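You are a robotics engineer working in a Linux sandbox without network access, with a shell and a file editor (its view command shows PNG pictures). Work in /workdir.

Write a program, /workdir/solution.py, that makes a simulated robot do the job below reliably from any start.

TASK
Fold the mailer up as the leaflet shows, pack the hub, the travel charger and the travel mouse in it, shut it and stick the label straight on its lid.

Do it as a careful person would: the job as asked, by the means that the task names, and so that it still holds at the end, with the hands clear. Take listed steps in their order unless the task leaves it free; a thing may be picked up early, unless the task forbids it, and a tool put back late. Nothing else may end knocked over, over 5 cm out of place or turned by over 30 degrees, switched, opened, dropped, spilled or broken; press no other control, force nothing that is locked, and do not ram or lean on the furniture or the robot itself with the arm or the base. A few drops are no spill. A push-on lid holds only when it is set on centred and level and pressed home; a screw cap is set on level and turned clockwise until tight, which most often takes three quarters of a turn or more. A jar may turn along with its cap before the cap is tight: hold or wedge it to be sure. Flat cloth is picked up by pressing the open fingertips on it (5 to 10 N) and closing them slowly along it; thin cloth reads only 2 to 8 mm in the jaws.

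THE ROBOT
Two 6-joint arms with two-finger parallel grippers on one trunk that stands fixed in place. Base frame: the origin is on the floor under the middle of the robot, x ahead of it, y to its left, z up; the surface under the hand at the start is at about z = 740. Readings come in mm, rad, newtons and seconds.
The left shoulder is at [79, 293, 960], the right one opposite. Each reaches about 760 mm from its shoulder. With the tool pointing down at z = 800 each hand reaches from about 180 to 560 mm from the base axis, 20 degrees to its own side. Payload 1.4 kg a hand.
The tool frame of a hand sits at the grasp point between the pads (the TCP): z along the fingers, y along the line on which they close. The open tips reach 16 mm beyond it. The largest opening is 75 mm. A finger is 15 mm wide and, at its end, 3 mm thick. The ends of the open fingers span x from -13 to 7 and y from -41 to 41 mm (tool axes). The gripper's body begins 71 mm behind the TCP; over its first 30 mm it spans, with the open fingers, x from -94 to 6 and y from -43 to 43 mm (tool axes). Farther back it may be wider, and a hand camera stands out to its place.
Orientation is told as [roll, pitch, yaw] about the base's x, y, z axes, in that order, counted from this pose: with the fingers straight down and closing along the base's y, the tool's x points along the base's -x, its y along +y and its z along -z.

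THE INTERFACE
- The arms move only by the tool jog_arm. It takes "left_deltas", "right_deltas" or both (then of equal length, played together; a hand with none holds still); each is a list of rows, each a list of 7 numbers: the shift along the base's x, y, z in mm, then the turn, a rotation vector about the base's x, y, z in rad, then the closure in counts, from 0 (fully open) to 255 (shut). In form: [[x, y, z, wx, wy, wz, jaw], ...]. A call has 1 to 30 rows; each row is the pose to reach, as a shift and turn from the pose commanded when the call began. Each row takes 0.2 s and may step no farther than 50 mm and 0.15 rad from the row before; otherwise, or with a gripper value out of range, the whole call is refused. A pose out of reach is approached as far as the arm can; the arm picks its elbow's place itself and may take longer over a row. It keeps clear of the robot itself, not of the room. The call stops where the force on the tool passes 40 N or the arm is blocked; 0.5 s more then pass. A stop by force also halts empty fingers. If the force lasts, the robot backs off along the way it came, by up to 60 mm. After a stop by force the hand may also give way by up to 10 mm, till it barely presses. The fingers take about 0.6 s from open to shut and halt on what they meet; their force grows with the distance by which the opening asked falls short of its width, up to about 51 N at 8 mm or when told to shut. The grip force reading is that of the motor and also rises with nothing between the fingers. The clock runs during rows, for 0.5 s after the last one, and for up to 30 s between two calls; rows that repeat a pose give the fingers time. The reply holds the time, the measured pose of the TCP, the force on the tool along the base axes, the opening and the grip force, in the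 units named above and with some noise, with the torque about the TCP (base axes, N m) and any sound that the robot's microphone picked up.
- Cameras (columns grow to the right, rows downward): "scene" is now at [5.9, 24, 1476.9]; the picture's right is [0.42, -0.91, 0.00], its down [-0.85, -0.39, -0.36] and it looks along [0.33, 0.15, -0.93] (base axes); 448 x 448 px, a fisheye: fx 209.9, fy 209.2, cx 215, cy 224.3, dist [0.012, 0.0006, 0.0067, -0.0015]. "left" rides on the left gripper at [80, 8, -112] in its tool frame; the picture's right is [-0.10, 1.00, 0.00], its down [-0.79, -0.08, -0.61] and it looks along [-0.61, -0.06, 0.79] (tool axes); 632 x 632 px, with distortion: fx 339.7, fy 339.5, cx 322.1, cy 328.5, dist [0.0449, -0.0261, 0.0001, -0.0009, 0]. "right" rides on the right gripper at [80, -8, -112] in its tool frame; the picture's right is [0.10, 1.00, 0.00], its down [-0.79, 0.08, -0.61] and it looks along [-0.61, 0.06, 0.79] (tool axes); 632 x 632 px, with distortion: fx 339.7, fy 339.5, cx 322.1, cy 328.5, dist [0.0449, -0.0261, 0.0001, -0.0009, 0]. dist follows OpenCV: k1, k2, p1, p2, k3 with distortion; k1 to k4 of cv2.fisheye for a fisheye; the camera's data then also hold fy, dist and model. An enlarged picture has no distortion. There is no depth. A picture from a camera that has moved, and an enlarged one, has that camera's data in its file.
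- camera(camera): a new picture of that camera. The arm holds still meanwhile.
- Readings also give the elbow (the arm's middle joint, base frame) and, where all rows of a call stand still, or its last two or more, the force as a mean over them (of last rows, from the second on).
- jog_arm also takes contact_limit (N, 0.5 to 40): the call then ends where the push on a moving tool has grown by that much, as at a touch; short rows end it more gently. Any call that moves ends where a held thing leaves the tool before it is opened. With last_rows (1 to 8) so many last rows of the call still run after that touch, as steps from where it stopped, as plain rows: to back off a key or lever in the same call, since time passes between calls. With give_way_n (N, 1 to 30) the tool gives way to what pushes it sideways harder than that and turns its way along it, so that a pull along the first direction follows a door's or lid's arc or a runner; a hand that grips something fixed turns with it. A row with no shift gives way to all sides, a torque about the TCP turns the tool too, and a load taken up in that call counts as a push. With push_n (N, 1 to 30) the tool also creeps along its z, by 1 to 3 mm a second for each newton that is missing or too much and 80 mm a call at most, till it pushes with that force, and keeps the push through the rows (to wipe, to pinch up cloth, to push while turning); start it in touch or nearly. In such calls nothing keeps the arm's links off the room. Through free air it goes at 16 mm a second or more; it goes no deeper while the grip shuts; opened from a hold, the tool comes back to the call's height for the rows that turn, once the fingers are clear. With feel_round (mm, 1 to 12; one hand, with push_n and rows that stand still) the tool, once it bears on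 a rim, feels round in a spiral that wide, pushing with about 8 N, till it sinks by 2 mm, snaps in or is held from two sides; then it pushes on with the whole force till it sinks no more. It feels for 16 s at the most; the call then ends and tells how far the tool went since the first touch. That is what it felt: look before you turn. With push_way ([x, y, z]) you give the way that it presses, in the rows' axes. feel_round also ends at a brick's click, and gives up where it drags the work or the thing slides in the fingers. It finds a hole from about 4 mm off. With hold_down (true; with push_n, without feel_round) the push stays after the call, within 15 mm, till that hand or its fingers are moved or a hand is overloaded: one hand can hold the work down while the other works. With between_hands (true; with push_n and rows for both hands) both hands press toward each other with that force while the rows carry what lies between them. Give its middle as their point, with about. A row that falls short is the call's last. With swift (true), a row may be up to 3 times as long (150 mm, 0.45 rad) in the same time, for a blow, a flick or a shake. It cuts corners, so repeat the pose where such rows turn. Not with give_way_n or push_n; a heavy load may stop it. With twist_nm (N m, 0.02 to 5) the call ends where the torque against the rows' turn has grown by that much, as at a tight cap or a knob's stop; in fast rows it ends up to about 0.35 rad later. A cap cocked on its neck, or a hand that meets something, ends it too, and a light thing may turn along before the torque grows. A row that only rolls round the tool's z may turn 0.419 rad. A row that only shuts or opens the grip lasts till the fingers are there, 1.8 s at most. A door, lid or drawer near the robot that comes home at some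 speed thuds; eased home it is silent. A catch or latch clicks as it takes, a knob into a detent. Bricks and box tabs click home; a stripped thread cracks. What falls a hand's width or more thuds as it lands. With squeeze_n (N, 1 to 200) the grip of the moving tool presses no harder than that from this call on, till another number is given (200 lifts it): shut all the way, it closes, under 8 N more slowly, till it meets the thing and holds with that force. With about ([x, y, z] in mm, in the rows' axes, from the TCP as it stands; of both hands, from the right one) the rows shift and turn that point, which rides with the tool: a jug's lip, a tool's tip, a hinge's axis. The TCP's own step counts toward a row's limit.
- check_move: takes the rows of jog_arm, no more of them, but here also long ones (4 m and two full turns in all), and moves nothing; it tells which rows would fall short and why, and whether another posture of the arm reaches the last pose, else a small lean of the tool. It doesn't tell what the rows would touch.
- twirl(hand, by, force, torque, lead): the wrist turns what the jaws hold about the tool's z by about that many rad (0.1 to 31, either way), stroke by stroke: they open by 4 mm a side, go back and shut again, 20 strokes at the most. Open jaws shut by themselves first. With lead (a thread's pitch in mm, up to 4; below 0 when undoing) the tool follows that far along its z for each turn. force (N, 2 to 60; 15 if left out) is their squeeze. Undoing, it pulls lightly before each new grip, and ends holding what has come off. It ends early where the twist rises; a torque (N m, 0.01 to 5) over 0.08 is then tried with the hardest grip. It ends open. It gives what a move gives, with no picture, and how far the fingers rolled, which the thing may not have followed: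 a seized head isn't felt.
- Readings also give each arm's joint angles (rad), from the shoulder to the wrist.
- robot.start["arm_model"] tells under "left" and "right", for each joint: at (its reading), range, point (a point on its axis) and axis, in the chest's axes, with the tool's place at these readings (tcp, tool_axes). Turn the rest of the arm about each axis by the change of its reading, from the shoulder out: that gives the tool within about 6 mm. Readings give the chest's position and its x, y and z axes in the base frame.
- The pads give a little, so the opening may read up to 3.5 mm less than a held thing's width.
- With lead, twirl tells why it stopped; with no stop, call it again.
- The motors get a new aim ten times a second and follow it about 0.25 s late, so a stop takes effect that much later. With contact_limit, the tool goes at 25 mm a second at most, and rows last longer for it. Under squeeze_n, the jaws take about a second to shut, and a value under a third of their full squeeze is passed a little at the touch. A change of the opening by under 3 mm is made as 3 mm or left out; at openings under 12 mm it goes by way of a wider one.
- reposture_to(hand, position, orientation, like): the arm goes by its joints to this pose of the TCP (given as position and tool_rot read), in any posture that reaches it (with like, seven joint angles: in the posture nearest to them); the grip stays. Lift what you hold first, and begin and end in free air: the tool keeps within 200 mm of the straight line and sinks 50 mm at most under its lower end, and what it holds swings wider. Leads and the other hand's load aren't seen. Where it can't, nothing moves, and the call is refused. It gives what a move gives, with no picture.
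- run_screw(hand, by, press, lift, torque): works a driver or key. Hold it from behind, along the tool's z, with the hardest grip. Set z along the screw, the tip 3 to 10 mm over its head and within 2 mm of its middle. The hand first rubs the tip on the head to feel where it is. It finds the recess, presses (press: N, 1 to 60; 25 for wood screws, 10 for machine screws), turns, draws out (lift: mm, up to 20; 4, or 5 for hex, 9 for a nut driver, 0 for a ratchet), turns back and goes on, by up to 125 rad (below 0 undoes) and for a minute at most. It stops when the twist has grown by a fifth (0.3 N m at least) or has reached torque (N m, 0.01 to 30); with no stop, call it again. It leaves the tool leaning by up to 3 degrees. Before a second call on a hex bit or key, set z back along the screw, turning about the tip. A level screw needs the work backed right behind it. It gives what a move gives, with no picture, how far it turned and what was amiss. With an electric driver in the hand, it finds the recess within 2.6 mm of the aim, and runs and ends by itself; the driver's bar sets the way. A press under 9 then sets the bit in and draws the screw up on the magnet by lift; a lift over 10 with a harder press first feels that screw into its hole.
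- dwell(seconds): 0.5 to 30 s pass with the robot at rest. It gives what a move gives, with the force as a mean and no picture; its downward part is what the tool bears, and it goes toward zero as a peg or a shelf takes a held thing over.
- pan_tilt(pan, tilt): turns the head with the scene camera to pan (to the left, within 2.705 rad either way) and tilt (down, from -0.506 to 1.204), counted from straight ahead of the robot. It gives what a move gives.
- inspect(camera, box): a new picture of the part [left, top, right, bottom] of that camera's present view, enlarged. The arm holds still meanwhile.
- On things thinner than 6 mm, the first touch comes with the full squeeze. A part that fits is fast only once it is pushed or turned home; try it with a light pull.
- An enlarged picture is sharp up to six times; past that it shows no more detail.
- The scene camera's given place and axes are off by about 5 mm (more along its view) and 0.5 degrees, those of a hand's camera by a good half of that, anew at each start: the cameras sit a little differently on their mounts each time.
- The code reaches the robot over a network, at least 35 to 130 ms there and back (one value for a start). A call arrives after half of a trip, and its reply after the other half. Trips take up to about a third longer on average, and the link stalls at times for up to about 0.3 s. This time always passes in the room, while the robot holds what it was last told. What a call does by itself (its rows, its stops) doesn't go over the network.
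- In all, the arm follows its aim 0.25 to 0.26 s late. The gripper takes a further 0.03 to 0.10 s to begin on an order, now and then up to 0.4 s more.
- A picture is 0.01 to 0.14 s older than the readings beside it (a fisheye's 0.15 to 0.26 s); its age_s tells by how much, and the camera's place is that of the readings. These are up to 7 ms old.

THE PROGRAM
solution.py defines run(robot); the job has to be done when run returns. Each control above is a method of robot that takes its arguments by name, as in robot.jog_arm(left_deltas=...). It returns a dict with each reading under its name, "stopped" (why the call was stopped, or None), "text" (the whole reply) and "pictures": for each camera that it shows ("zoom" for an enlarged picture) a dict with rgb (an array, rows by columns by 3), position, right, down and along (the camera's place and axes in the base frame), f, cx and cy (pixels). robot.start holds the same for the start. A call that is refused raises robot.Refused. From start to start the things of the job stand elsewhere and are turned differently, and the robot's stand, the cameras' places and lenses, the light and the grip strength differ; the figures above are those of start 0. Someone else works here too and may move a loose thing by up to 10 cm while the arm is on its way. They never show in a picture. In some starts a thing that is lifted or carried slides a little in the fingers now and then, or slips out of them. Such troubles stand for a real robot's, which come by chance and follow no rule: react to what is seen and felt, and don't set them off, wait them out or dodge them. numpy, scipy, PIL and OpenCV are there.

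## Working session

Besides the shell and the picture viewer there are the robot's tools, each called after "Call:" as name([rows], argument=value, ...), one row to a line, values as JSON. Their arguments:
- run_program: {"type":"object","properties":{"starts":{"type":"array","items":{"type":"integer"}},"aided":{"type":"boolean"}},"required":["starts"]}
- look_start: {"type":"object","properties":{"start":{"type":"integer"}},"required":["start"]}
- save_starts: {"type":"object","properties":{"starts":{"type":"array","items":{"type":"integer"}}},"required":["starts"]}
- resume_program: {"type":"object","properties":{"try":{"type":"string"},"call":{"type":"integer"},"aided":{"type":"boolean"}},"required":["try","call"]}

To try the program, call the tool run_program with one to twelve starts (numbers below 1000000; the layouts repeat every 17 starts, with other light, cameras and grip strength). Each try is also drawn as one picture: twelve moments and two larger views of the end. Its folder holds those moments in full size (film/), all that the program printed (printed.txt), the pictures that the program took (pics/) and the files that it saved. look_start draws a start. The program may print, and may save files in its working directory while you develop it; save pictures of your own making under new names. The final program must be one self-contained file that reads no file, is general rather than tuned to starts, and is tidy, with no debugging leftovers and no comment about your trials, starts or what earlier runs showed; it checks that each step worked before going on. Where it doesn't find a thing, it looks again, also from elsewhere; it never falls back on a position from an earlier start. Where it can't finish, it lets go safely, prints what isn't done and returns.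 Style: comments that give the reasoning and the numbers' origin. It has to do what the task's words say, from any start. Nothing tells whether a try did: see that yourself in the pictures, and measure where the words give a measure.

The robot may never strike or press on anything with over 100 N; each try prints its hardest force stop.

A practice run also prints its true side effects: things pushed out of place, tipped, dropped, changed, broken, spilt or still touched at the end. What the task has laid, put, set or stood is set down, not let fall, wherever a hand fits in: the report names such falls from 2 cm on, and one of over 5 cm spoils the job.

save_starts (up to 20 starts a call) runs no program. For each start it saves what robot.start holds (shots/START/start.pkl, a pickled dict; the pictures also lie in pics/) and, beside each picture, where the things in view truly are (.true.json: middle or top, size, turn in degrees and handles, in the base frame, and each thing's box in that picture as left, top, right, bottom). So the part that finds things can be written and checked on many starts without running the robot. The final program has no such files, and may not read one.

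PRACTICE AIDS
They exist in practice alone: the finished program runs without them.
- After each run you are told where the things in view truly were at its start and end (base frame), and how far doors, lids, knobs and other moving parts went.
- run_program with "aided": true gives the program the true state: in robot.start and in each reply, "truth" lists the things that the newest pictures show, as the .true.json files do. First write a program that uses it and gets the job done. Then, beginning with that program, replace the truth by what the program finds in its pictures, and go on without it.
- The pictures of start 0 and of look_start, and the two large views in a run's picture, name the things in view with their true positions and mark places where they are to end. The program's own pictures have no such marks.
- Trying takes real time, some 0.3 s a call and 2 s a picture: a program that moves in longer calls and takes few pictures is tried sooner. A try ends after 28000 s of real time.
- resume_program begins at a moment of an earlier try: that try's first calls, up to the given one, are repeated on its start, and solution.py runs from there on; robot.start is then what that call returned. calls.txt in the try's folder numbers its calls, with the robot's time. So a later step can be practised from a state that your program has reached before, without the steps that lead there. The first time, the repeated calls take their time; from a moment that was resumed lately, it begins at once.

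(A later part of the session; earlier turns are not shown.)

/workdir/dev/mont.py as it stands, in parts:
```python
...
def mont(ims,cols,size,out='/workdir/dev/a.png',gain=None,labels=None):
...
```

```bash
cd /workdir && cat dev/seq.py dev/trays.py; python - <<'E'
import glob,os
for st in (235,239,240,245,246,238):
    d=f'runs/149_start{st}'
    L=[l.split()[:4] for l in open(d+'/calls.txt')]
    s=''.join({'jog_arm':'.','inspect':'I','camera':'C','check_move':'?','dwell':'d','reposture_to':'R','pan_tilt':'P'}.get(l[3],'x') for l in L)
    print(st); print(s[100:])
E
```

```text
"""dev only: the calls of a try in one line"""
import sys,re
for r in sys.argv[1:]:
    o=''
    for l in open(f'/workdir/runs/{r}/calls.txt'):
        n,t,_,k=l.split()[:4]
        o+={'jog_arm':'.','inspect':'I','camera':'C','check_move':'?','dwell':'d','reposture_to':f'R{n}','pan_tilt':'P'}[k]
    print(r,re.sub(r'\?{4,}','?*',o)[50:])
"""dev only: the last picture of the open tray in each start of an unaided run -> dev/a.png"""
import sys,glob,json,cv2,numpy as np
ims=[]
for r in sorted(glob.glob('/workdir/runs/%s_*'%sys.argv[1]),key=lambda r:int(r.split('start')[-1])):
    fs=sorted(glob.glob(r+'/pics/*_zoom.json'),key=lambda f:int(f.split('/')[-1].split('_')[0]))
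    n=[int(f.split('/')[-1].split('_')[0]) for f in fs];F=[json.load(open(f))['f'] for f in fs]
    big=[i for i in range(1,len(F)) if F[i]>1500 and n[i]-n[i-1]==1 and F[i-1]<920]
    print(r[-8:],len(big),[n[i] for i in big])
    if not big: continue
    c=cv2.resize(cv2.imread(fs[big[-1]][:-4]+'png'),(360,360));cv2.putText(c,r.split('_')[-1],(4,16),0,.6,(0,255,255),1);ims.append(c[30*0:300])
while len(ims)%4: ims.append(ims[0]*0)
cv2.imwrite('/workdir/dev/a.png',np.vstack([np.hstack(ims[i:i+4]) for i in range(0,len(ims),4)]))
235
........IIIIIIII....C.....RR.....I.IIIIIIII....C.............IIIIIIII...C.............IIIIIIII.I??...................I............dI....IIII??.............II??...........II............d...d..........d....I...I..I..d...d...d...........RR........I...I...I..d...d...........RR......I....I..I....II...C......I.........II.II..C.....RR......III.IIIIIIII..C............III.IIIIIIII....C......I..........II.II...C......I...........II....I..I......d.....I.....I..I.......d....d.....II.........d......I..dC.II.IIIIIIII?????...C...........dC..dC.........................II
239
??????????????????????????????????????????????????...C.............IIIIIIII....C.............IIIIIIII.I??..............I??...............I............dI....II??..............II.............d...d...........d....I.....I..d...d...d...........RR........I....I..d...d............RR......I.II....C......I..........II.II...C............III.IIIIIIII...C......I...........II.II....C......I...........II....I..I..I......d.....I....I.......d....d.....II..........d......I..dC.II.IIIIIIII?????...C............dC..dC...........................II
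240
???????????????????????????????????????????...C.............IIIIIIII....C.............IIIIIIII..C.............IIIIIIII.IIIIIIII.I??...............I??................I??................I??...........I............dI....II??.............II.............d...d............d....I.....I..I..d...d...d..........RR........I....I..I..d...d............RR......I.II...C......I...........II.II...C............III.IIIIIIII....C.............IIIIIIII...C......I...........II.II....C......I...........II....I..I..I......d.....I.....I......d....d.....II.........d......I..dC.II.IIIIIIII????????????................I?????...C...........dC...........................II
245
......IIIIIIII....C.............IIIIIIII.I??..................I??...........I.............dI....II??.............II.............d...d...........d....I....I..I..d...d...d...........RR........I....I..I..d...d.............RR......I....I...I....II...C............III...C.............IIIIIIII..C......I...........II.II....C......I...........II.II...C.............IIIIIIII...C......I..........II.....I..I.......d.....I....I..I.......d....d.....II..........d......I..dC.II.IIIIIIII?????...C..........dC...dC...........................II
246
?????????????????????????????????????????????????????????????????...C.............IIIIIIII.IIIIIIII.I??...............I??...............I??................I??...............I...........dI....IIII??.............II.............d...d...........d....I.....I..I..d...d...d.................I....I..I..d...d.............RR......I....I..I....II....C......I..........II.II....C.......I..........II.II...C......III.IIIIIIII...C......I...........II.....I..I......d.....I.....I.......d....d.....II.........d......I..dC.II.IIIIIIII???????................III?????...C.........dC..........................II
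238
...........IIIIIIII.I??...............I??..............I??...............I??...........R.R...I??..........I...........dI....II??..............II??.............II...........d...d...........d....I...I..d...d...d..........RR........I....I..d...d.............RR......I.II....C......I..........II.II...C......I...........II.II...C......I...........II.....I..I......d.....I.....I..I......d....d.....II.........d......I..dC.II.IIIIIIII?????...C..........dC.dC.........................II
```

```bash
cd /workdir && python - <<'E'
import glob,os,re,cv2,sys
sys.path.insert(0,'dev');from mont import mont
ims=[];lab=[]
for st in (235,239,240,245,246):
    d=f'runs/149_start{st}'
    L=[l.split()[:4] for l in open(d+'/calls.txt')]
    s=''.join({'jog_arm':'.','inspect':'I','camera':'C','check_move':'?','dwell':'d','reposture_to':'R','pan_tilt':'P'}.get(l[3],'x') for l in L)
    P=sorted(glob.glob(d+'/pics/*.png'),key=lambda f:int(os.path.basename(f).split('_')[0]))
    n=s.count('I')+s.count('C')
    for m in re.finditer(r'C(\.{6}|\.{12})III\.',s):
        k=len(re.findall('[IC]',s[:m.start()]))-n
        nx=len(re.findall('[IC]',s[:s.index('C',m.end())]))-n
        print(st,m.start()+1,[round(float(L[i+1][1])-float(L[i][1]),1) for i in range(m.start(),m.end()-4)],P[k],P[k+3],P[nx])
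        for j in (k,k+3,nx): ims.append(cv2.imread(P[j]));lab.append(f'{st} {os.path.basename(P[j])}')
mont(ims,6,260,labels=lab)
E
```

```text
235 450 [1.3, 1.2, 0.7, 4.4, 1.5, 1.4, 1.2, 1.2, 1.1, 1.2, 2.2, 0.9, 0.1] runs/149_start235/pics/496_right.png runs/149_start235/pics/511_zoom.png runs/149_start235/pics/526_right.png
239 417 [1.4, 1.2, 0.8, 4.6, 1.6, 1.4, 1.2, 1.2, 1.2, 1.1, 2.3, 0.9, 0.1] runs/149_start239/pics/460_right.png runs/149_start239/pics/476_zoom.png runs/149_start239/pics/489_right.png
240 483 [1.3, 1.2, 0.7, 4.8, 1.6, 1.4, 1.2, 1.2, 1.3, 1.2, 3.3, 1.0, 0.0] runs/149_start240/pics/526_right.png runs/149_start240/pics/542_zoom.png runs/149_start240/pics/556_right.png
245 347 [1.5, 1.2, 0.8, 4.0, 1.5, 1.4, 1.2, 1.2, 1.2, 1.2, 2.4, 0.9, 0.1] runs/149_start245/pics/390_left.png runs/149_start245/pics/406_zoom.png runs/149_start245/pics/410_left.png
246 495 [1.2, 1.2, 1.2, 1.1, 2.8, 1.0, 0.1] runs/149_start246/pics/542_left.png runs/149_start246/pics/551_zoom.png runs/149_start246/pics/564_left.png
```

View /workdir/dev/a.png

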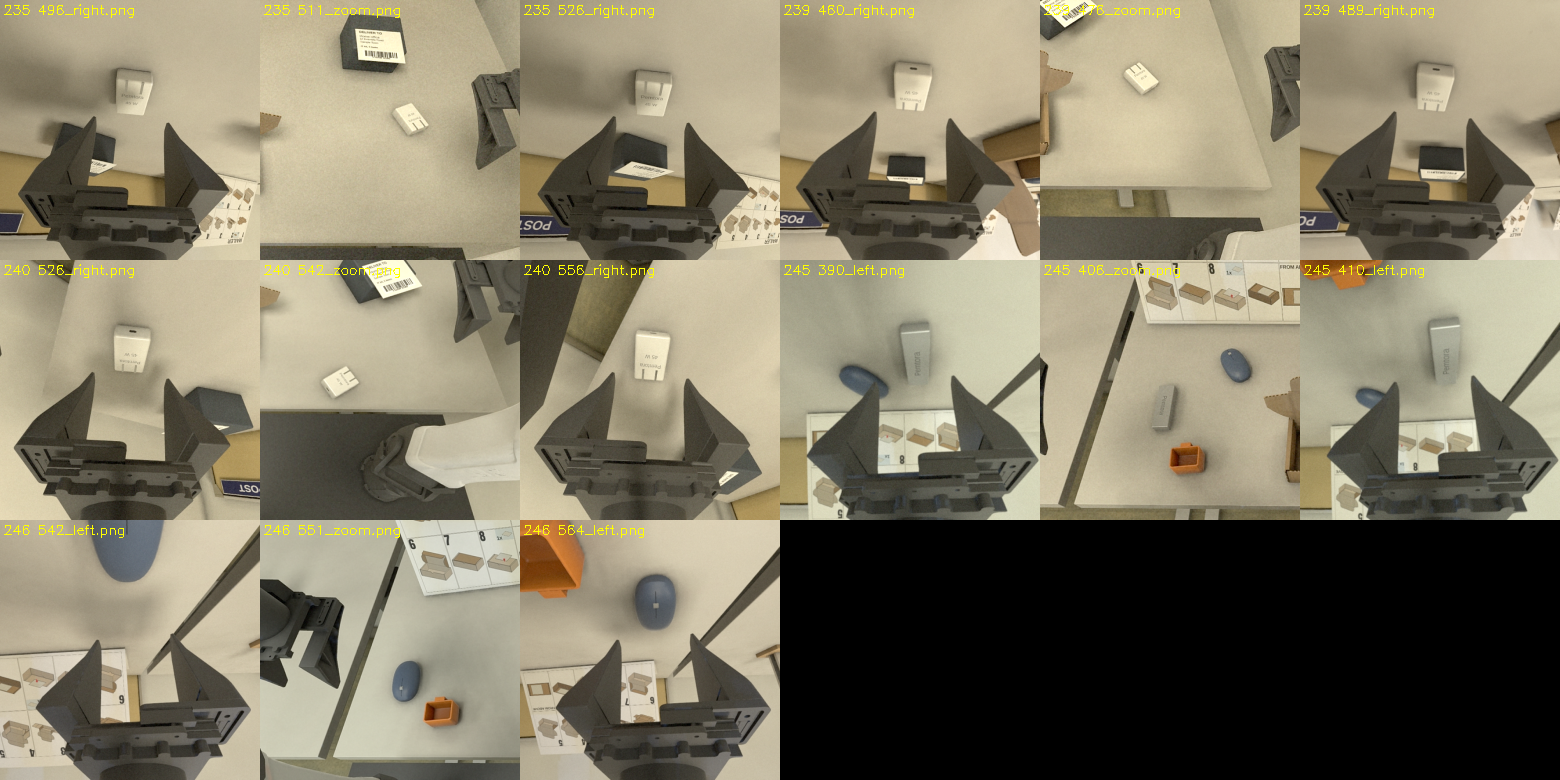

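```bash
cd /workdir && grep -nEi "trial|earlier|debug|todo|truth|open\(|pickle|imwrite|sleep|start [0-9]|runs? [0-9]|tried before|seen in" solution.py; grep -n "print(" solution.py; python -m pyflakes solution.py 2>&1 | head; sed -n 1,130p src/f_fold.py
```

```text
714:def footprint(name, place, margin=0.0):
1080:            foot = footprint(name, self.things[name], 8)
1094:            heights = np.maximum(heights, (GOODS_HEIGHT + 5) * patch(footprint(other, self.things[other])))
1259:                print(f"Trying again, as {trouble}.")
1908:        ground = table_colour(picture, footprint(name, place, 22 + LOOKS[name][2] * 0.8))
1932:                   key=lambda goal: min(20, *room[patch(footprint(name, goal)) > 0]))
1996:        around = footprint(name, place, 25) if score > SURE else near + rectangle(-80, 80, -80, 80)
2012:            if not (name in self.fallen or np.any(needed & patch(footprint(name, place)))
2050:        corners = placed(places, edge_points(footprint(name, (0, 0, 0)), 20)[0])
2556:            print(f"Stopped, as {trouble}. Not done: {', '.join(name for name, _ in steps[done:])}.")
2558:    print("The mailer is folded, packed, shut and labelled.")
python3.13: No module named pyflakes
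# ---------------------------------------------------------------- the tray
# A crease takes about 2 N at a panel's edge. Held bent for some seconds, it springs back to 0.6 of
# that bend; so each wall and flap is bent to about 140 degrees in order to stand by itself.
# Places are in the mailer's frame and follow from its measures. The hands' yaws and leans are those
# at which their bodies and cameras clear the panels, the table and each other.

FORWARD = PANELS["front"][2]        # from the lid toward the front wall
WORK_Y = 40.0                       # where a hand works on the front wall: near the holder's line, or the blank turns


def folded(panel, point, folds, flat="floor"):
    """Where the folds put a point of the flat blank while one panel stays on the table."""
    frames = panel_frames(np.eye(4), folds)
    return carry(invert(frames[flat]) @ frames[panel], point)


def hook(edge, way, tilt, depth, lean, opening):
    """The step that puts the outer fingertip a depth past the edge of a panel which stands at a tilt."""
    slant = min(lean, 90 - tilt)        # the pad bears on the edge, or the tip on the face
    return edge - depth * (way * sin(slant) + UP * cos(slant)), lean, opening


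def across(way, tilt, force):
    """A force square to a tilted panel, folding it further."""
    return force * (UP * cos(tilt) - way * sin(tilt))


def rolled(side):
    """The folds of a finished side wall."""
    return {("outer", side): 90, ("rim", side): 80, ("inner", side): 100,
            ("front ear", side): 90, ("back ear", side): 90}


def sprung(side):
    """The folds of a side wall that was let go before it had latched."""
    return {**rolled(side), ("outer", side): 70, ("rim", side): 60, ("inner", side): 60}


def under_tuck(side, back, lid, inboard=20.0):
    """The step that has a hand's shut fingers under the tuck flap, from its side."""
    # While the flap is low it rides on the fingers' slanting edge, well above their ends.
    below = np.interp(back + lid, [0, 60, 90, 110], [25, 17, 8, 3])
    return (folded("tuck", [242, side * (TUCK_Y - inboard), -below], {"back": back, "lid": lid}),
            mirrored(side, np.interp(back, [50, 110], [-10, 60]), np.interp(back, [80, 140], [50, 30]),
                     np.interp(back, [20, 70], [68, 90])))


class Folder(Mover):
    """Steps 1 to 5 of the leaflet. One hand works while the other holds the mailer."""

    def lead(self, arm, way, axes, steps, speed=70.0, push=(0, 0, 0)):
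        """Lead the fingertip that is outermost along a way through steps (place, lean against the way, opening)."""
        pad = np.array([0, np.sign(axes[:, 1] @ way) / 2, 0])
        poses = [self.spot(place, about(np.cross(UP, way), lean) @ axes, gap * pad) for place, lean, gap in steps]
        return self.move(arm, poses, speed, self.in_room(push), [step[2] for step in steps])

    def stroke(self, arm, steps, speed=100.0, push=(0, 0, 0)):
        """Lead the shut fingers' ends through steps (place, axes)."""
        return self.move(arm, [self.spot(*step) for step in steps], speed, self.in_room(push), 0)

    def has_card(self, arm):
        return 1.2 < arm.gap < 4.5      # the pads give, so card reads 2.1 to 2.7

    def let_go(self, arm, opening=30, away=(0, 0, 55)):
        """Stop pushing, open the jaws, draw the hand away and bring it beside the mailer."""
        here = arm.tip
        self.move(arm, [here] * 3 + [pose(self.in_room(away)) @ here], 120, opening=[arm.opening] + [opening] * 3)
        self.move(arm, [self.beside(arm)], 200)

    # ------------------------------------------------------------ front and back walls

    def lever(self, arm):
        """How far beyond the table's edge the robot's plate lets a fingertip press on the blank, and that pose."""
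        # Over an edge that lies right under the plate, the hand reaches in flatter.
        lean, toward = (np.interp(self.edge, [160, 195], ends) for ends in ((48, 38), (168, 145)))
        axes = mirrored(arm.side, 85, lean, toward)
        joints = arm.posture(pose([self.edge + 20, self.place[1], TABLE_Z], axes))
        for beyond in range(30, 3, -1):
            target = pose([self.edge - beyond, self.place[1] + arm.side * 60, TABLE_Z + CARD], axes)
            joints = arm.solve(target, arm.goal if joints is None else joints)[0]
            if off_plate(arm.asked(joints, np.zeros(3)), 0) > 3:
                break
        return beyond, target

    def prise(self, side):
        """No finger gets under flat card. So tip the blank over the table's edge, put one under its
        raised end, and bend the back crease with that."""
        arm, holder, outward = self.arms[side], self.arms[-side], np.interp(self.place[0], [250, 330], [5, 17])
        axes = mirrored(side, -outward, 52, 90 - outward)

        def under(back, lid=0.0, inboard=25.0):
            # The jaws stay open: on the lower finger's pad the card doesn't slide off sideways.
            place = folded("tuck", [234, side * (TUCK_Y - inboard), -22], {"back": back, "lid": lid})
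            return self.spot(place, axes, (0, side * FULL_OPENING / 2, 0))
        # A tilt of one in four is enough; at one in two the blank slides. A short lever is pressed
        # harder, and the blank then comes to rest against the underside of the hand.
        beyond, lever = self.lever(holder)
        lever = pose(-beyond / 4 * UP) @ lever
        self.stand_by(holder, arm)
        self.hop({holder: (pose([40, 0, 28]) @ lever, 0)}, 45)
        self.move(holder, [pose([5, 0, 6 + beyond / 4]) @ lever], 60)
        self.move(holder, [lever] * 2, 30, [(0, 0, 0), -np.interp(beyond, [8, 25], [18, 1.5]) * UP])
        trace(self, "tipped", holder)
        self.move(arm, [pose(80 * UP) @ under(15, 0, -45), under(15, 0, -20), under(15)], 150, opening=FULL_OPENING)
        trace(self, "under", arm)
        self.move(holder, [lever, pose([10, 0, 15]) @ lever, pose([45, 0, 45]) @ lever], 50)
        toward = np.interp(self.edge, [150, 250], [125, 95])
        self.hold(holder, (22, -side * 40), mirrored(-side, 90, 30, toward), 14, 45)
        self.move(arm, [under(30, 3), under(44, 8)], 120)
        self.rest(2)
        trace(self, "prised", arm)
        self.folds = {"floor": 0, "back": 18, "lid": 6}
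        self.survey("back")
        bent, self.folds = self.folds["back"] > 14, {"floor": 4, "back": 14}
        self.move(arm, [under(28, 2), under(12), under(12, 0, -40)], 120)
        self.unhold(holder)
        self.expect(bent, "the back crease didn't bend")

    def crease_front(self, arm):
        """With the back wall held down the floor stands off the table, and a finger gets under the front wall."""
        axes, down = mirrored(arm.side, 90), hand(0, 22, 0)[:, 2]

        def at(reach, back, front, depth=0.0):
            return folded("front", [-FLOOR_X - reach, arm.side * WORK_Y, depth], {"back": back, "front": front}, "back")
        steps = [(at(WALL + 8, 0, 0) + 70 * UP, 10, 70), (at(WALL + 7, 0, 0) + 5 * UP, 22, 70)]
        self.lead(arm, FORWARD, axes, steps, 120)
        trace(self, "under", arm)
        # Floor and wall rise as one, till they are steep enough for the hand to grip the wall.
        steps = [(at(WALL - max(0, 6 - back / 7), back, 0) + depth * down, 22, opening)
                 for back, depth, opening in [(6, 12, 60), (20, 15, 50), (35, 16, 40), (50, 18, 30), (66, 19, 20)]]
```

Call:
run_program(starts=[222,247,248,249,250,251,252,253,254,255,256,257])

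```text
start 222: the program ran to its end; ended at 1093 s after 608 calls; force stops 0; side effects: none; picture: runs/150_start222/film.png
truly, at the start (base frame, mm): mailer middle [419.0, 37.0, 741.0], turned -91.0 degrees; hub middle [558.0, 265.0, 748.0], turned -106.0 degrees; mailer inside top [423.0, 37.0, 743.0], turned -91.0 degrees; travel charger middle [346.0, -248.0, 751.0], turned -26.0 degrees; travel mouse middle [473.0, 427.0, 752.0], turned -119.0 degrees; label middle [657.0, -173.0, 815.0], turned -52.0 degrees; mailer right front ear middle [333.0, -86.0, 741.0], turned to -0.0 degrees (shut 90.0, open 0.0); mailer left front ear middle [337.0, 163.0, 741.0], turned to -0.0 degrees (shut 90.0, open 0.0); mailer front wall middle [334.0, 39.0, 741.0], turned to 0.0 degrees (shut 90.0, open 0.0); mailer left outer wall middle [421.0, 169.0, 741.0], turned to -0.0 degrees (shut 90.0, open 0.0); mailer right outer wall middle [417.0, -95.0, 741.0], turned to -0.0 degrees (shut 90.0, open 0.0); mailer right wall top middle [416.0, -127.0, 741.0], turned to 0.0 degrees (shut 90.0, open 0.0); mailer left wall top middle [421.0, 201.0, 741.0], turned to 0.0 degrees (shut 90.0, open 0.0); mailer right inner wall middle [416.0, -158.0, 741.0], turned to 0.0 degrees (shut 90.0, open 0.0); mailer left inner wall middle [421.0, 232.0, 741.0], turned to 0.0 degrees (shut 90.0, open 0.0); mailer left back ear middle [504.0, 161.0, 741.0], turned to 0.0 degrees (shut 90.0, open 0.0)
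truly, at the end (base frame, mm): mailer middle [357.0, -12.0, 741.0], turned -89.0 degrees; travel charger middle [346.0, -56.0, 754.0], turned -89.0 degrees; label middle [356.0, -35.0, 801.0], turned -89.0 degrees; orange clip caddy middle [340.0, 450.0, 759.0], turned -84.0 degrees; mailer right wall top middle [359.0, -112.0, 799.0], turned to 79.9 degrees (shut 90.0, open 0.0); mailer right front ear middle [327.0, -113.0, 769.0], turned to 89.5 degrees (shut 90.0, open 0.0); mailer left wall top middle [354.0, 88.0, 799.0], turned to 81.3 degrees (shut 90.0, open 0.0); mailer right outer wall middle [359.0, -115.0, 770.0], turned to 89.6 degrees (shut 90.0, open 0.0); mailer right lid wing middle [358.0, -104.0, 778.0], turned to 90.0 degrees (shut 90.0, open 0.0); mailer right inner wall middle [359.0, -108.0, 772.0], turned to 99.2 degrees (shut 90.0, open 0.0); mailer left front ear middle [322.0, 87.0, 769.0], turned to 89.5 degrees (shut 90.0, open 0.0); mailer left outer wall middle [354.0, 92.0, 770.0], turned to 89.6 degrees (shut 90.0, open 0.0); mailer left inner wall middle [354.0, 84.0, 772.0], turned to 97.9 degrees (shut 90.0, open 0.0); mailer left lid wing middle [353.0, 79.0, 778.0], turned to 92.5 degrees (shut 90.0, open 0.0); mailer left back ear middle [385.0, 89.0, 768.0], turned to 89.5 degrees (shut 90.0, open 0.0)
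truly, parts that move: mailer right front ear turns from 90 (shut) to 0 (open) degrees: -0 at the start, -11.4 to 152.3 on the way, 89.5 at the end; mailer left front ear turns from 90 (shut) to 0 (open) degrees: -0 at the start, -26 to 155.1 on the way, 89.5 at the end; mailer front wall turns from 90 (shut) to 0 (open) degrees: 0 at the start, -1 to 147.4 on the way, 89.1 at the end; mailer left outer wall turns from 90 (shut) to 0 (open) degrees: -0 at the start, -0.3 to 90.5 on the way, 89.6 at the end; mailer right outer wall turns from 90 (shut) to 0 (open) degrees: -0 at the start, -0.1 to 90.4 on the way, 89.6 at the end; mailer right wall top turns from 90 (shut) to 0 (open) degrees: 0 at the start, -0.2 to 98.4 on the way, 79.9 at the end; mailer left wall top turns from 90 (shut) to 0 (open) degrees: 0 at the start, -0.2 to 98.9 on the way, 81.3 at the end; mailer right inner wall turns from 90 (shut) to 0 (open) degrees: 0 at the start, 0 to 111.3 on the way, 99.2 at the end
The mailer is folded, packed, shut and labelled.

start 247: the program ran to its end; ended at 1017 s after 597 calls; force stops 0; side effects: none; picture: runs/150_start247/film.png
truly, at the start (base frame, mm): mailer middle [388.0, -196.0, 741.0], turned -109.0 degrees; mailer inside top [392.0, -197.0, 743.0], turned -109.0 degrees; travel charger middle [336.0, -501.0, 751.0], turned -22.0 degrees; travel mouse middle [318.0, 129.0, 752.0], turned 85.0 degrees; label middle [508.0, -458.0, 815.0], turned -121.0 degrees; mailer right outer wall middle [344.0, -320.0, 741.0], turned to -0.0 degrees (shut 90.0, open 0.0); mailer right front ear middle [268.0, -286.0, 741.0], turned to -0.0 degrees (shut 90.0, open 0.0); mailer right wall top middle [334.0, -350.0, 741.0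], turned to 0.0 degrees (shut 90.0, open 0.0); mailer front wall middle [308.0, -168.0, 741.0], turned to 0.0 degrees (shut 90.0, open 0.0); mailer left front ear middle [350.0, -50.0, 741.0], turned to -0.0 degrees (shut 90.0, open 0.0); mailer right inner wall middle [324.0, -380.0, 741.0], turned to 0.0 degrees (shut 90.0, open 0.0); mailer right back ear middle [426.0, -341.0, 741.0], turned to 0.0 degrees (shut 90.0, open 0.0); mailer back wall middle [468.0, -224.0, 741.0], turned to -0.0 degrees (shut 90.0, open 0.0); mailer left wall top middle [442.0, -41.0, 741.0], turned to 0.0 degrees (shut 90.0, open 0.0); mailer left outer wall middle [431.0, -71.0, 741.0], turned to -0.0 degrees (shut 90.0, open 0.0); mailer left inner wall middle [452.0, -11.0, 741.0], turned to 0.0 degrees (shut 90.0, open 0.0)
truly, at the end (base frame, mm): mailer middle [362.0, -9.0, 741.0], turned -90.0 degrees; travel charger middle [350.0, -56.0, 754.0], turned 90.0 degrees; label middle [361.0, -33.0, 801.0], turned -91.0 degrees; orange clip caddy middle [290.0, 300.0, 759.0], turned -84.0 degrees; label feeder middle [527.0, -477.0, 777.0], turned -114.0 degrees; mailer right wall top middle [362.0, -109.0, 799.0], turned to 80.7 degrees (shut 90.0, open 0.0); mailer right front ear middle [330.0, -109.0, 769.0], turned to 89.5 degrees (shut 90.0, open 0.0); mailer right outer wall middle [362.0, -113.0, 770.0], turned to 89.6 degrees (shut 90.0, open 0.0); mailer right lid wing middle [361.0, -101.0, 778.0], turned to 88.9 degrees (shut 90.0, open 0.0); mailer right inner wall middle [362.0, -105.0, 772.0], turned to 98.5 degrees (shut 90.0, open 0.0); mailer left wall top middle [361.0, 91.0, 799.0], turned to 80.2 degrees (shut 90.0, open 0.0); mailer left front ear middle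 [329.0, 91.0, 769.0], turned to 89.5 degrees (shut 90.0, open 0.0); mailer left outer wall middle [361.0, 94.0, 770.0], turned to 89.6 degrees (shut 90.0, open 0.0); mailer left inner wall middle [361.0, 87.0, 772.0], turned to 98.9 degrees (shut 90.0, open 0.0); mailer left lid wing middle [360.0, 82.0, 778.0], turned to 92.7 degrees (shut 90.0, open 0.0); mailer left back ear middle [392.0, 91.0, 768.0], turned to 89.5 degrees (shut 90.0, open 0.0)
truly, parts that move: mailer right outer wall turns from 90 (shut) to 0 (open) degrees: -0 at the start, -0.3 to 90.5 on the way, 89.6 at the end; mailer right front ear turns from 90 (shut) to 0 (open) degrees: -0 at the start, -27.8 to 147.9 on the way, 89.5 at the end; mailer right wall top turns from 90 (shut) to 0 (open) degrees: 0 at the start, -0.2 to 98.7 on the way, 80.7 at the end; mailer front wall turns from 90 (shut) to 0 (open) degrees: 0 at the start, -1.6 to 148.3 on the way, 89.1 at the end; mailer left front ear turns from 90 (shut) to 0 (open) degrees: -0 at the start, -12.6 to 154.6 on the way, 89.5 at the end; mailer right inner wall turns from 90 (shut) to 0 (open) degrees: 0 at the start, 0 to 104.4 on the way, 98.5 at the end; mailer right back ear turns from 90 (shut) to 0 (open) degrees: 0 at the start, -1 to 147.3 on the way, 89.5 at the end; mailer back wall turns from 90 (shut) to 0 (open) degrees: -0 at the start, -2 to 91.4 on the way, 91.3 at the end
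The mailer is folded, packed, shut and labelled.

start 248: the program ran to its end; ended at 962 s after 575 calls; force stops 0; side effects: none; picture: runs/150_start248/film.png
truly, at the start (base frame, mm): mailer middle [463.0, -139.0, 741.0], turned 34.0 degrees; hub middle [600.0, 290.0, 748.0], turned -77.0 degrees; mailer inside top [461.0, -135.0, 743.0], turned 34.0 degrees; travel charger middle [447.0, -354.0, 751.0], turned 97.0 degrees; travel mouse middle [408.0, 263.0, 752.0], turned 101.0 degrees; label middle [676.0, -366.0, 815.0], turned -73.0 degrees; mailer tuck flap middle [324.0, 67.0, 741.0], turned to -0.0 degrees (shut 90.0, open 0.0); mailer left back ear middle [313.0, -139.0, 741.0], turned to 0.0 degrees (shut 90.0, open 0.0); mailer left outer wall middle [354.0, -213.0, 741.0], turned to -0.0 degrees (shut 90.0, open 0.0); mailer left wall top middle [327.0, -230.0, 741.0], turned to -0.0 degrees (shut 90.0, open 0.0); mailer left inner wall middle [301.0, -248.0, 741.0], turned to 0.0 degrees (shut 90.0, open 0.0); mailer left lid wing middle [275.0, -61.0, 741.0], turned to 0.0 degrees (shut 90.0, open 0.0); mailer lid middle [369.0, 1.0, 741.0], turned to -0.0 degrees (shut 90.0, open 0.0); mailer right lid wing middle [462.0, 65.0, 741.0], turned to 0.0 degrees (shut 90.0, open 0.0); mailer back wall middle [416.0, -68.0, 741.0], turned to -0.0 degrees (shut 90.0, open 0.0); mailer left front ear middle [406.0, -278.0, 741.0], turned to -0.0 degrees (shut 90.0, open 0.0)
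truly, at the end (base frame, mm): mailer middle [344.0, -6.0, 741.0], turned -89.0 degrees; label middle [339.0, -29.0, 801.0], turned -89.0 degrees; orange clip caddy middle [390.0, 350.0, 759.0], turned -84.0 degrees; mailer right wall top middle [346.0, -106.0, 799.0], turned to 80.3 degrees (shut 90.0, open 0.0); mailer left wall top middle [342.0, 94.0, 799.0], turned to 81.1 degrees (shut 90.0, open 0.0); mailer right front ear middle [314.0, -107.0, 769.0], turned to 89.5 degrees (shut 90.0, open 0.0); mailer right outer wall middle [346.0, -109.0, 770.0], turned to 89.6 degrees (shut 90.0, open 0.0); mailer left front ear middle [310.0, 94.0, 769.0], turned to 89.5 degrees (shut 90.0, open 0.0); mailer right lid wing middle [344.0, -98.0, 778.0], turned to 90.0 degrees (shut 90.0, open 0.0); mailer right inner wall middle [345.0, -102.0, 772.0], turned to 98.9 degrees (shut 90.0, open 0.0); mailer left outer wall middle [342.0, 98.0, 770.0], turned to 89.6 degrees (shut 90.0, open 0.0); mailer left inner wall middle [342.0, 90.0, 772.0], turned to 98.1 degrees (shut 90.0, open 0.0); mailer left lid wing middle [341.0, 85.0, 778.0], turned to 93.8 degrees (shut 90.0, open 0.0); mailer left back ear middle [373.0, 95.0, 768.0], turned to 89.5 degrees (shut 90.0, open 0.0)
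truly, parts that move: mailer tuck flap turns from 90 (shut) to 0 (open) degrees: -0 at the start, -0.9 to 113.3 on the way, 91.6 at the end; mailer left back ear turns from 90 (shut) to 0 (open) degrees: 0 at the start, -4.9 to 144.7 on the way, 89.5 at the end; mailer left outer wall turns from 90 (shut) to 0 (open) degrees: -0 at the start, -0.1 to 90.5 on the way, 89.6 at the end; mailer left wall top turns from 90 (shut) to 0 (open) degrees: -0 at the start, -0.2 to 98.8 on the way, 81.1 at the end; mailer left inner wall turns from 90 (shut) to 0 (open) degrees: 0 at the start, 0 to 103 on the way, 98.1 at the end; mailer left lid wing turns from 90 (shut) to 0 (open) degrees: 0 at the start, -5.1 to 158.2 on the way, 93.8 at the end; mailer lid turns from 90 (shut) to 0 (open) degrees: -0 at the start, -24.8 to 88.3 on the way, 87.9 at the end; mailer right lid wing turns from 90 (shut) to 0 (open) degrees: 0 at the start, -2.3 to 153.1 on the way, 90 at the end
The mailer is folded, packed, shut and labelled.

start 249: the program ran to its end; ended at 1100 s after 616 calls; force stops 0; side effects: none; picture: runs/150_start249/film.png
truly, at the start (base frame, mm): mailer middle [438.0, -112.0, 741.0], turned -58.0 degrees; hub middle [386.0, 141.0, 748.0], turned 24.0 degrees; mailer inside top [442.0, -109.0, 743.0], turned -58.0 degrees; travel charger middle [312.0, -460.0, 751.0], turned -16.0 degrees; travel mouse middle [544.0, 191.0, 752.0], turned -13.0 degrees; label middle [460.0, -405.0, 815.0], turned -118.0 degrees; mailer left front ear middle [301.0, -51.0, 741.0], turned to -0.0 degrees (shut 90.0, open 0.0); mailer left inner wall middle [334.0, 54.0, 741.0], turned to 0.0 degrees (shut 90.0, open 0.0); mailer left wall top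 middle [351.0, 27.0, 741.0], turned to 0.0 degrees (shut 90.0, open 0.0); mailer left outer wall middle [368.0, 0.0, 741.0], turned to -0.0 degrees (shut 90.0, open 0.0); mailer front wall middle [367.0, -157.0, 741.0], turned to 0.0 degrees (shut 90.0, open 0.0); mailer left back ear middle [443.0, 39.0, 741.0], turned to 0.0 degrees (shut 90.0, open 0.0); mailer right front ear middle [434.0, -262.0, 741.0], turned to -0.0 degrees (shut 90.0, open 0.0); mailer right outer wall middle [509.0, -223.0, 741.0], turned to -0.0 degrees (shut 90.0, open 0.0); mailer back wall middle [510.0, -66.0, 741.0], turned to -0.0 degrees (shut 90.0, open 0.0); mailer right wall top middle [526.0, -250.0, 741.0], turned to 0.0 degrees (shut 90.0, open 0.0)
truly, at the end (base frame, mm): mailer middle [363.0, -11.0, 741.0], turned -89.0 degrees; travel charger middle [351.0, -55.0, 754.0], turned -90.0 degrees; label middle [361.0, -33.0, 801.0], turned -90.0 degrees; orange clip caddy middle [340.0, 300.0, 759.0], turned -84.0 degrees; label feeder middle [476.0, -423.0, 777.0], turned -110.0 degrees; mailer right wall top middle [365.0, -111.0, 799.0], turned to 80.1 degrees (shut 90.0, open 0.0); mailer right front ear middle [333.0, -112.0, 769.0], turned to 89.5 degrees (shut 90.0, open 0.0); mailer right outer wall middle [365.0, -115.0, 770.0], turned to 89.6 degrees (shut 90.0, open 0.0); mailer right lid wing middle [364.0, -103.0, 778.0], turned to 90.0 degrees (shut 90.0, open 0.0); mailer right inner wall middle [365.0, -107.0, 772.0], turned to 99.1 degrees (shut 90.0, open 0.0); mailer left wall top middle [361.0, 89.0, 799.0], turned to 81.2 degrees (shut 90.0, open 0.0); mailer left front ear middle [329.0, 89.0, 769.0], turned to 89.5 degrees (shut 90.0, open 0.0);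 mailer left outer wall middle [361.0, 92.0, 770.0], turned to 89.6 degrees (shut 90.0, open 0.0); mailer left lid wing middle [361.0, 81.0, 778.0], turned to 89.8 degrees (shut 90.0, open 0.0); mailer left inner wall middle [361.0, 85.0, 772.0], turned to 98.0 degrees (shut 90.0, open 0.0)
truly, parts that move: mailer left front ear turns from 90 (shut) to 0 (open) degrees: -0 at the start, -47.3 to 156.2 on the way, 89.5 at the end; mailer left inner wall turns from 90 (shut) to 0 (open) degrees: 0 at the start, 0 to 106 on the way, 98 at the end; mailer left wall top turns from 90 (shut) to 0 (open) degrees: 0 at the start, -0.2 to 99.4 on the way, 81.2 at the end; mailer left outer wall turns from 90 (shut) to 0 (open) degrees: -0 at the start, -0 to 90.5 on the way, 89.6 at the end; mailer front wall turns from 90 (shut) to 0 (open) degrees: 0 at the start, 0 to 153.6 on the way, 89.1 at the end; mailer left back ear turns from 90 (shut) to 0 (open) degrees: 0 at the start, -1.4 to 147.2 on the way, 89.5 at the end; mailer right front ear turns from 90 (shut) to 0 (open) degrees: -0 at the start, -22 to 150.8 on the way, 89.5 at the end; mailer right outer wall turns from 90 (shut) to 0 (open) degrees: -0 at the start, -0 to 90.5 on the way, 89.6 at the end
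The mailer is folded, packed, shut and labelled.

start 250: the program ran to its end; ended at 1005 s after 614 calls; force stops 0; side effects: none; picture: runs/150_start250/film.png
truly, at the start (base frame, mm): mailer middle [415.0, -124.0, 741.0], turned -105.0 degrees; hub middle [381.0, 288.0, 748.0], turned -59.0 degrees; mailer inside top [419.0, -125.0, 743.0], turned -105.0 degrees; travel charger middle [250.0, -357.0, 751.0], turned 58.0 degrees; travel mouse middle [288.0, 62.0, 752.0], turned 178.0 degrees; label middle [432.0, -462.0, 815.0], turned -102.0 degrees; mailer right wall top middle [373.0, -283.0, 741.0], turned to 0.0 degrees (shut 90.0, open 0.0); mailer right outer wall middle [382.0, -252.0, 741.0], turned to -0.0 degrees (shut 90.0, open 0.0); mailer right inner wall middle [365.0, -313.0, 741.0], turned to 0.0 degrees (shut 90.0, open 0.0); mailer right front ear middle [303.0, -224.0, 741.0], turned to -0.0 degrees (shut 90.0, open 0.0); mailer left front ear middle [366.0, 18.0, 741.0], turned to -0.0 degrees (shut 90.0, open 0.0); mailer right back ear middle [464.0, -267.0, 741.0], turned to 0.0 degrees (shut 90.0, open 0.0); mailer front wall middle [333.0, -103.0, 741.0], turned to 0.0 degrees (shut 90.0, open 0.0); mailer left outer wall middle [449.0, 3.0, 741.0], turned to -0.0 degrees (shut 90.0, open 0.0); mailer back wall middle [498.0, -146.0, 741.0], turned to -0.0 degrees (shut 90.0, open 0.0); mailer right lid wing middle [550.0, -277.0, 741.0], turned to 0.0 degrees (shut 90.0, open 0.0)
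truly, at the end (base frame, mm): mailer middle [362.0, -32.0, 741.0], turned -95.0 degrees; travel charger middle [346.0, -75.0, 754.0], turned 85.0 degrees; label middle [359.0, -54.0, 801.0], turned -95.0 degrees; orange clip caddy middle [240.0, 300.0, 759.0], turned -84.0 degrees; label feeder middle [454.0, -467.0, 777.0], turned -97.0 degrees; mailer right wall top middle [353.0, -132.0, 799.0], turned to 80.1 degrees (shut 90.0, open 0.0); mailer right front ear middle [321.0, -129.0, 769.0], turned to 89.5 degrees (shut 90.0, open 0.0); mailer right outer wall middle [352.0, -135.0, 770.0], turned to 89.6 degrees (shut 90.0, open 0.0); mailer right lid wing middle [352.0, -124.0, 778.0], turned to 90.0 degrees (shut 90.0, open 0.0); mailer right inner wall middle [353.0, -128.0, 772.0], turned to 99.1 degrees (shut 90.0, open 0.0); mailer left wall top middle [371.0, 68.0, 799.0], turned to 81.2 degrees (shut 90.0, open 0.0); mailer left front ear middle [339.0, 70.0, 769.0], turned to 89.5 degrees (shut 90.0, open 0.0)
truly, parts that move: mailer right wall top turns from 90 (shut) to 0 (open) degrees: 0 at the start, -0.2 to 98.4 on the way, 80.1 at the end; mailer right outer wall turns from 90 (shut) to 0 (open) degrees: -0 at the start, -0.2 to 90.4 on the way, 89.6 at the end; mailer right inner wall turns from 90 (shut) to 0 (open) degrees: 0 at the start, 0 to 104.7 on the way, 99.1 at the end; mailer right front ear turns from 90 (shut) to 0 (open) degrees: -0 at the start, -26.7 to 148 on the way, 89.5 at the end; mailer left front ear turns from 90 (shut) to 0 (open) degrees: -0 at the start, -11.5 to 156.1 on the way, 89.5 at the end; mailer right back ear turns from 90 (shut) to 0 (open) degrees: 0 at the start, -1 to 146.4 on the way, 89.5 at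 the end; mailer front wall turns from 90 (shut) to 0 (open) degrees: 0 at the start, -7.1 to 147.6 on the way, 89.1 at the end; mailer left outer wall turns from 90 (shut) to 0 (open) degrees: -0 at the start, -0.2 to 90.4 on the way, 89.6 at the end
The mailer is folded, packed, shut and labelled.

start 251: the program ran to its end; ended at 908 s after 562 calls; force stops 0; side effects: none; picture: runs/150_start251/film.png
truly, at the start (base frame, mm): mailer middle [428.0, 73.0, 741.0], turned -68.0 degrees; hub middle [637.0, 309.0, 748.0], turned -99.0 degrees; mailer inside top [431.0, 74.0, 743.0], turned -68.0 degrees; travel charger middle [435.0, -226.0, 751.0], turned -64.0 degrees; travel mouse middle [484.0, 335.0, 752.0], turned 107.0 degrees; label middle [588.0, -209.0, 815.0], turned -124.0 degrees; orange clip caddy middle [340.0, 450.0, 759.0], turned -84.0 degrees; mailer left inner wall middle [354.0, 253.0, 741.0], turned to 0.0 degrees (shut 90.0, open 0.0); mailer left wall top middle [366.0, 224.0, 741.0], turned to 0.0 degrees (shut 90.0, open 0.0); mailer left outer wall middle [378.0, 195.0, 741.0], turned to -0.0 degrees (shut 90.0, open 0.0); mailer left back ear middle [458.0, 220.0, 741.0], turned to 0.0 degrees (shut 90.0, open 0.0); label feeder middle [619.0, -230.0, 777.0], turned -124.0 degrees; mailer right front ear middle [397.0, -75.0, 741.0], turned to -0.0 degrees (shut 90.0, open 0.0); mailer left lid wing middle [542.0, 241.0, 741.0], turned to 0.0 degrees (shut 90.0, open 0.0); mailer left front ear middle [303.0, 157.0, 741.0], turned to -0.0 degrees (shut 90.0, open 0.0); mailer right inner wall middle [501.0, -108.0, 741.0], turned to 0.0 degrees (shut 90.0, open 0.0)
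truly, at the end (base frame, mm): mailer middle [366.0, -25.0, 741.0], turned -84.0 degrees; travel charger middle [359.0, -70.0, 754.0], turned -84.0 degrees; label middle [368.0, -46.0, 801.0], turned -85.0 degrees; orange clip caddy middle [340.0, 450.0, 759.0], turned -84.0 degrees; mailer right wall top middle [376.0, -124.0, 799.0], turned to 82.8 degrees (shut 90.0, open 0.0); mailer right front ear middle [344.0, -128.0, 769.0], turned to 89.5 degrees (shut 90.0, open 0.0); mailer right outer wall middle [376.0, -128.0, 770.0], turned to 89.6 degrees (shut 90.0, open 0.0); mailer right lid wing middle [374.0, -116.0, 778.0], turned to 90.1 degrees (shut 90.0, open 0.0); mailer right inner wall middle [375.0, -121.0, 771.0], turned to 96.5 degrees (shut 90.0, open 0.0); mailer left wall top middle [355.0, 75.0, 799.0], turned to 80.6 degrees (shut 90.0, open 0.0); mailer left front ear middle [324.0, 72.0, 769.0], turned to 89.5 degrees (shut 90.0, open 0.0); mailer left outer wall middle [355.0, 78.0, 770.0], turned to 89.6 degrees (shut 90.0, open 0.0); mailer left lid wing middle [355.0, 67.0, 778.0], turned to 89.5 degrees (shut 90.0, open 0.0); mailer left inner wall middle [356.0, 71.0, 772.0], turned to 98.6 degrees (shut 90.0, open 0.0); mailer left back ear middle [386.0, 78.0, 768.0], turned to 89.5 degrees (shut 90.0, open 0.0)
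truly, parts that move: mailer left inner wall turns from 90 (shut) to 0 (open) degrees: 0 at the start, 0 to 107.4 on the way, 98.6 at the end; mailer left wall top turns from 90 (shut) to 0 (open) degrees: 0 at the start, -0.1 to 99.2 on the way, 80.6 at the end; mailer left outer wall turns from 90 (shut) to 0 (open) degrees: -0 at the start, -0 to 90.5 on the way, 89.6 at the end; mailer left back ear turns from 90 (shut) to 0 (open) degrees: 0 at the start, -1 to 146.6 on the way, 89.5 at the end; mailer right front ear turns from 90 (shut) to 0 (open) degrees: -0 at the start, -15.3 to 156.7 on the way, 89.5 at the end; mailer left lid wing turns from 90 (shut) to 0 (open) degrees: 0 at the start, -2.2 to 151.3 on the way, 89.5 at the end; mailer left front ear turns from 90 (shut) to 0 (open) degrees: -0 at the start, -33.5 to 148.5 on the way, 89.5 at the end; mailer right inner wall turns from 90 (shut) to 0 (open) degrees: 0 at the start, 0 to 108.3 on the way, 96.5 at the end
The mailer is folded, packed, shut and labelled.

start 252: the program ran to its end; ended at 984 s after 560 calls; force stops 0; side effects: none; picture: runs/150_start252/film.png
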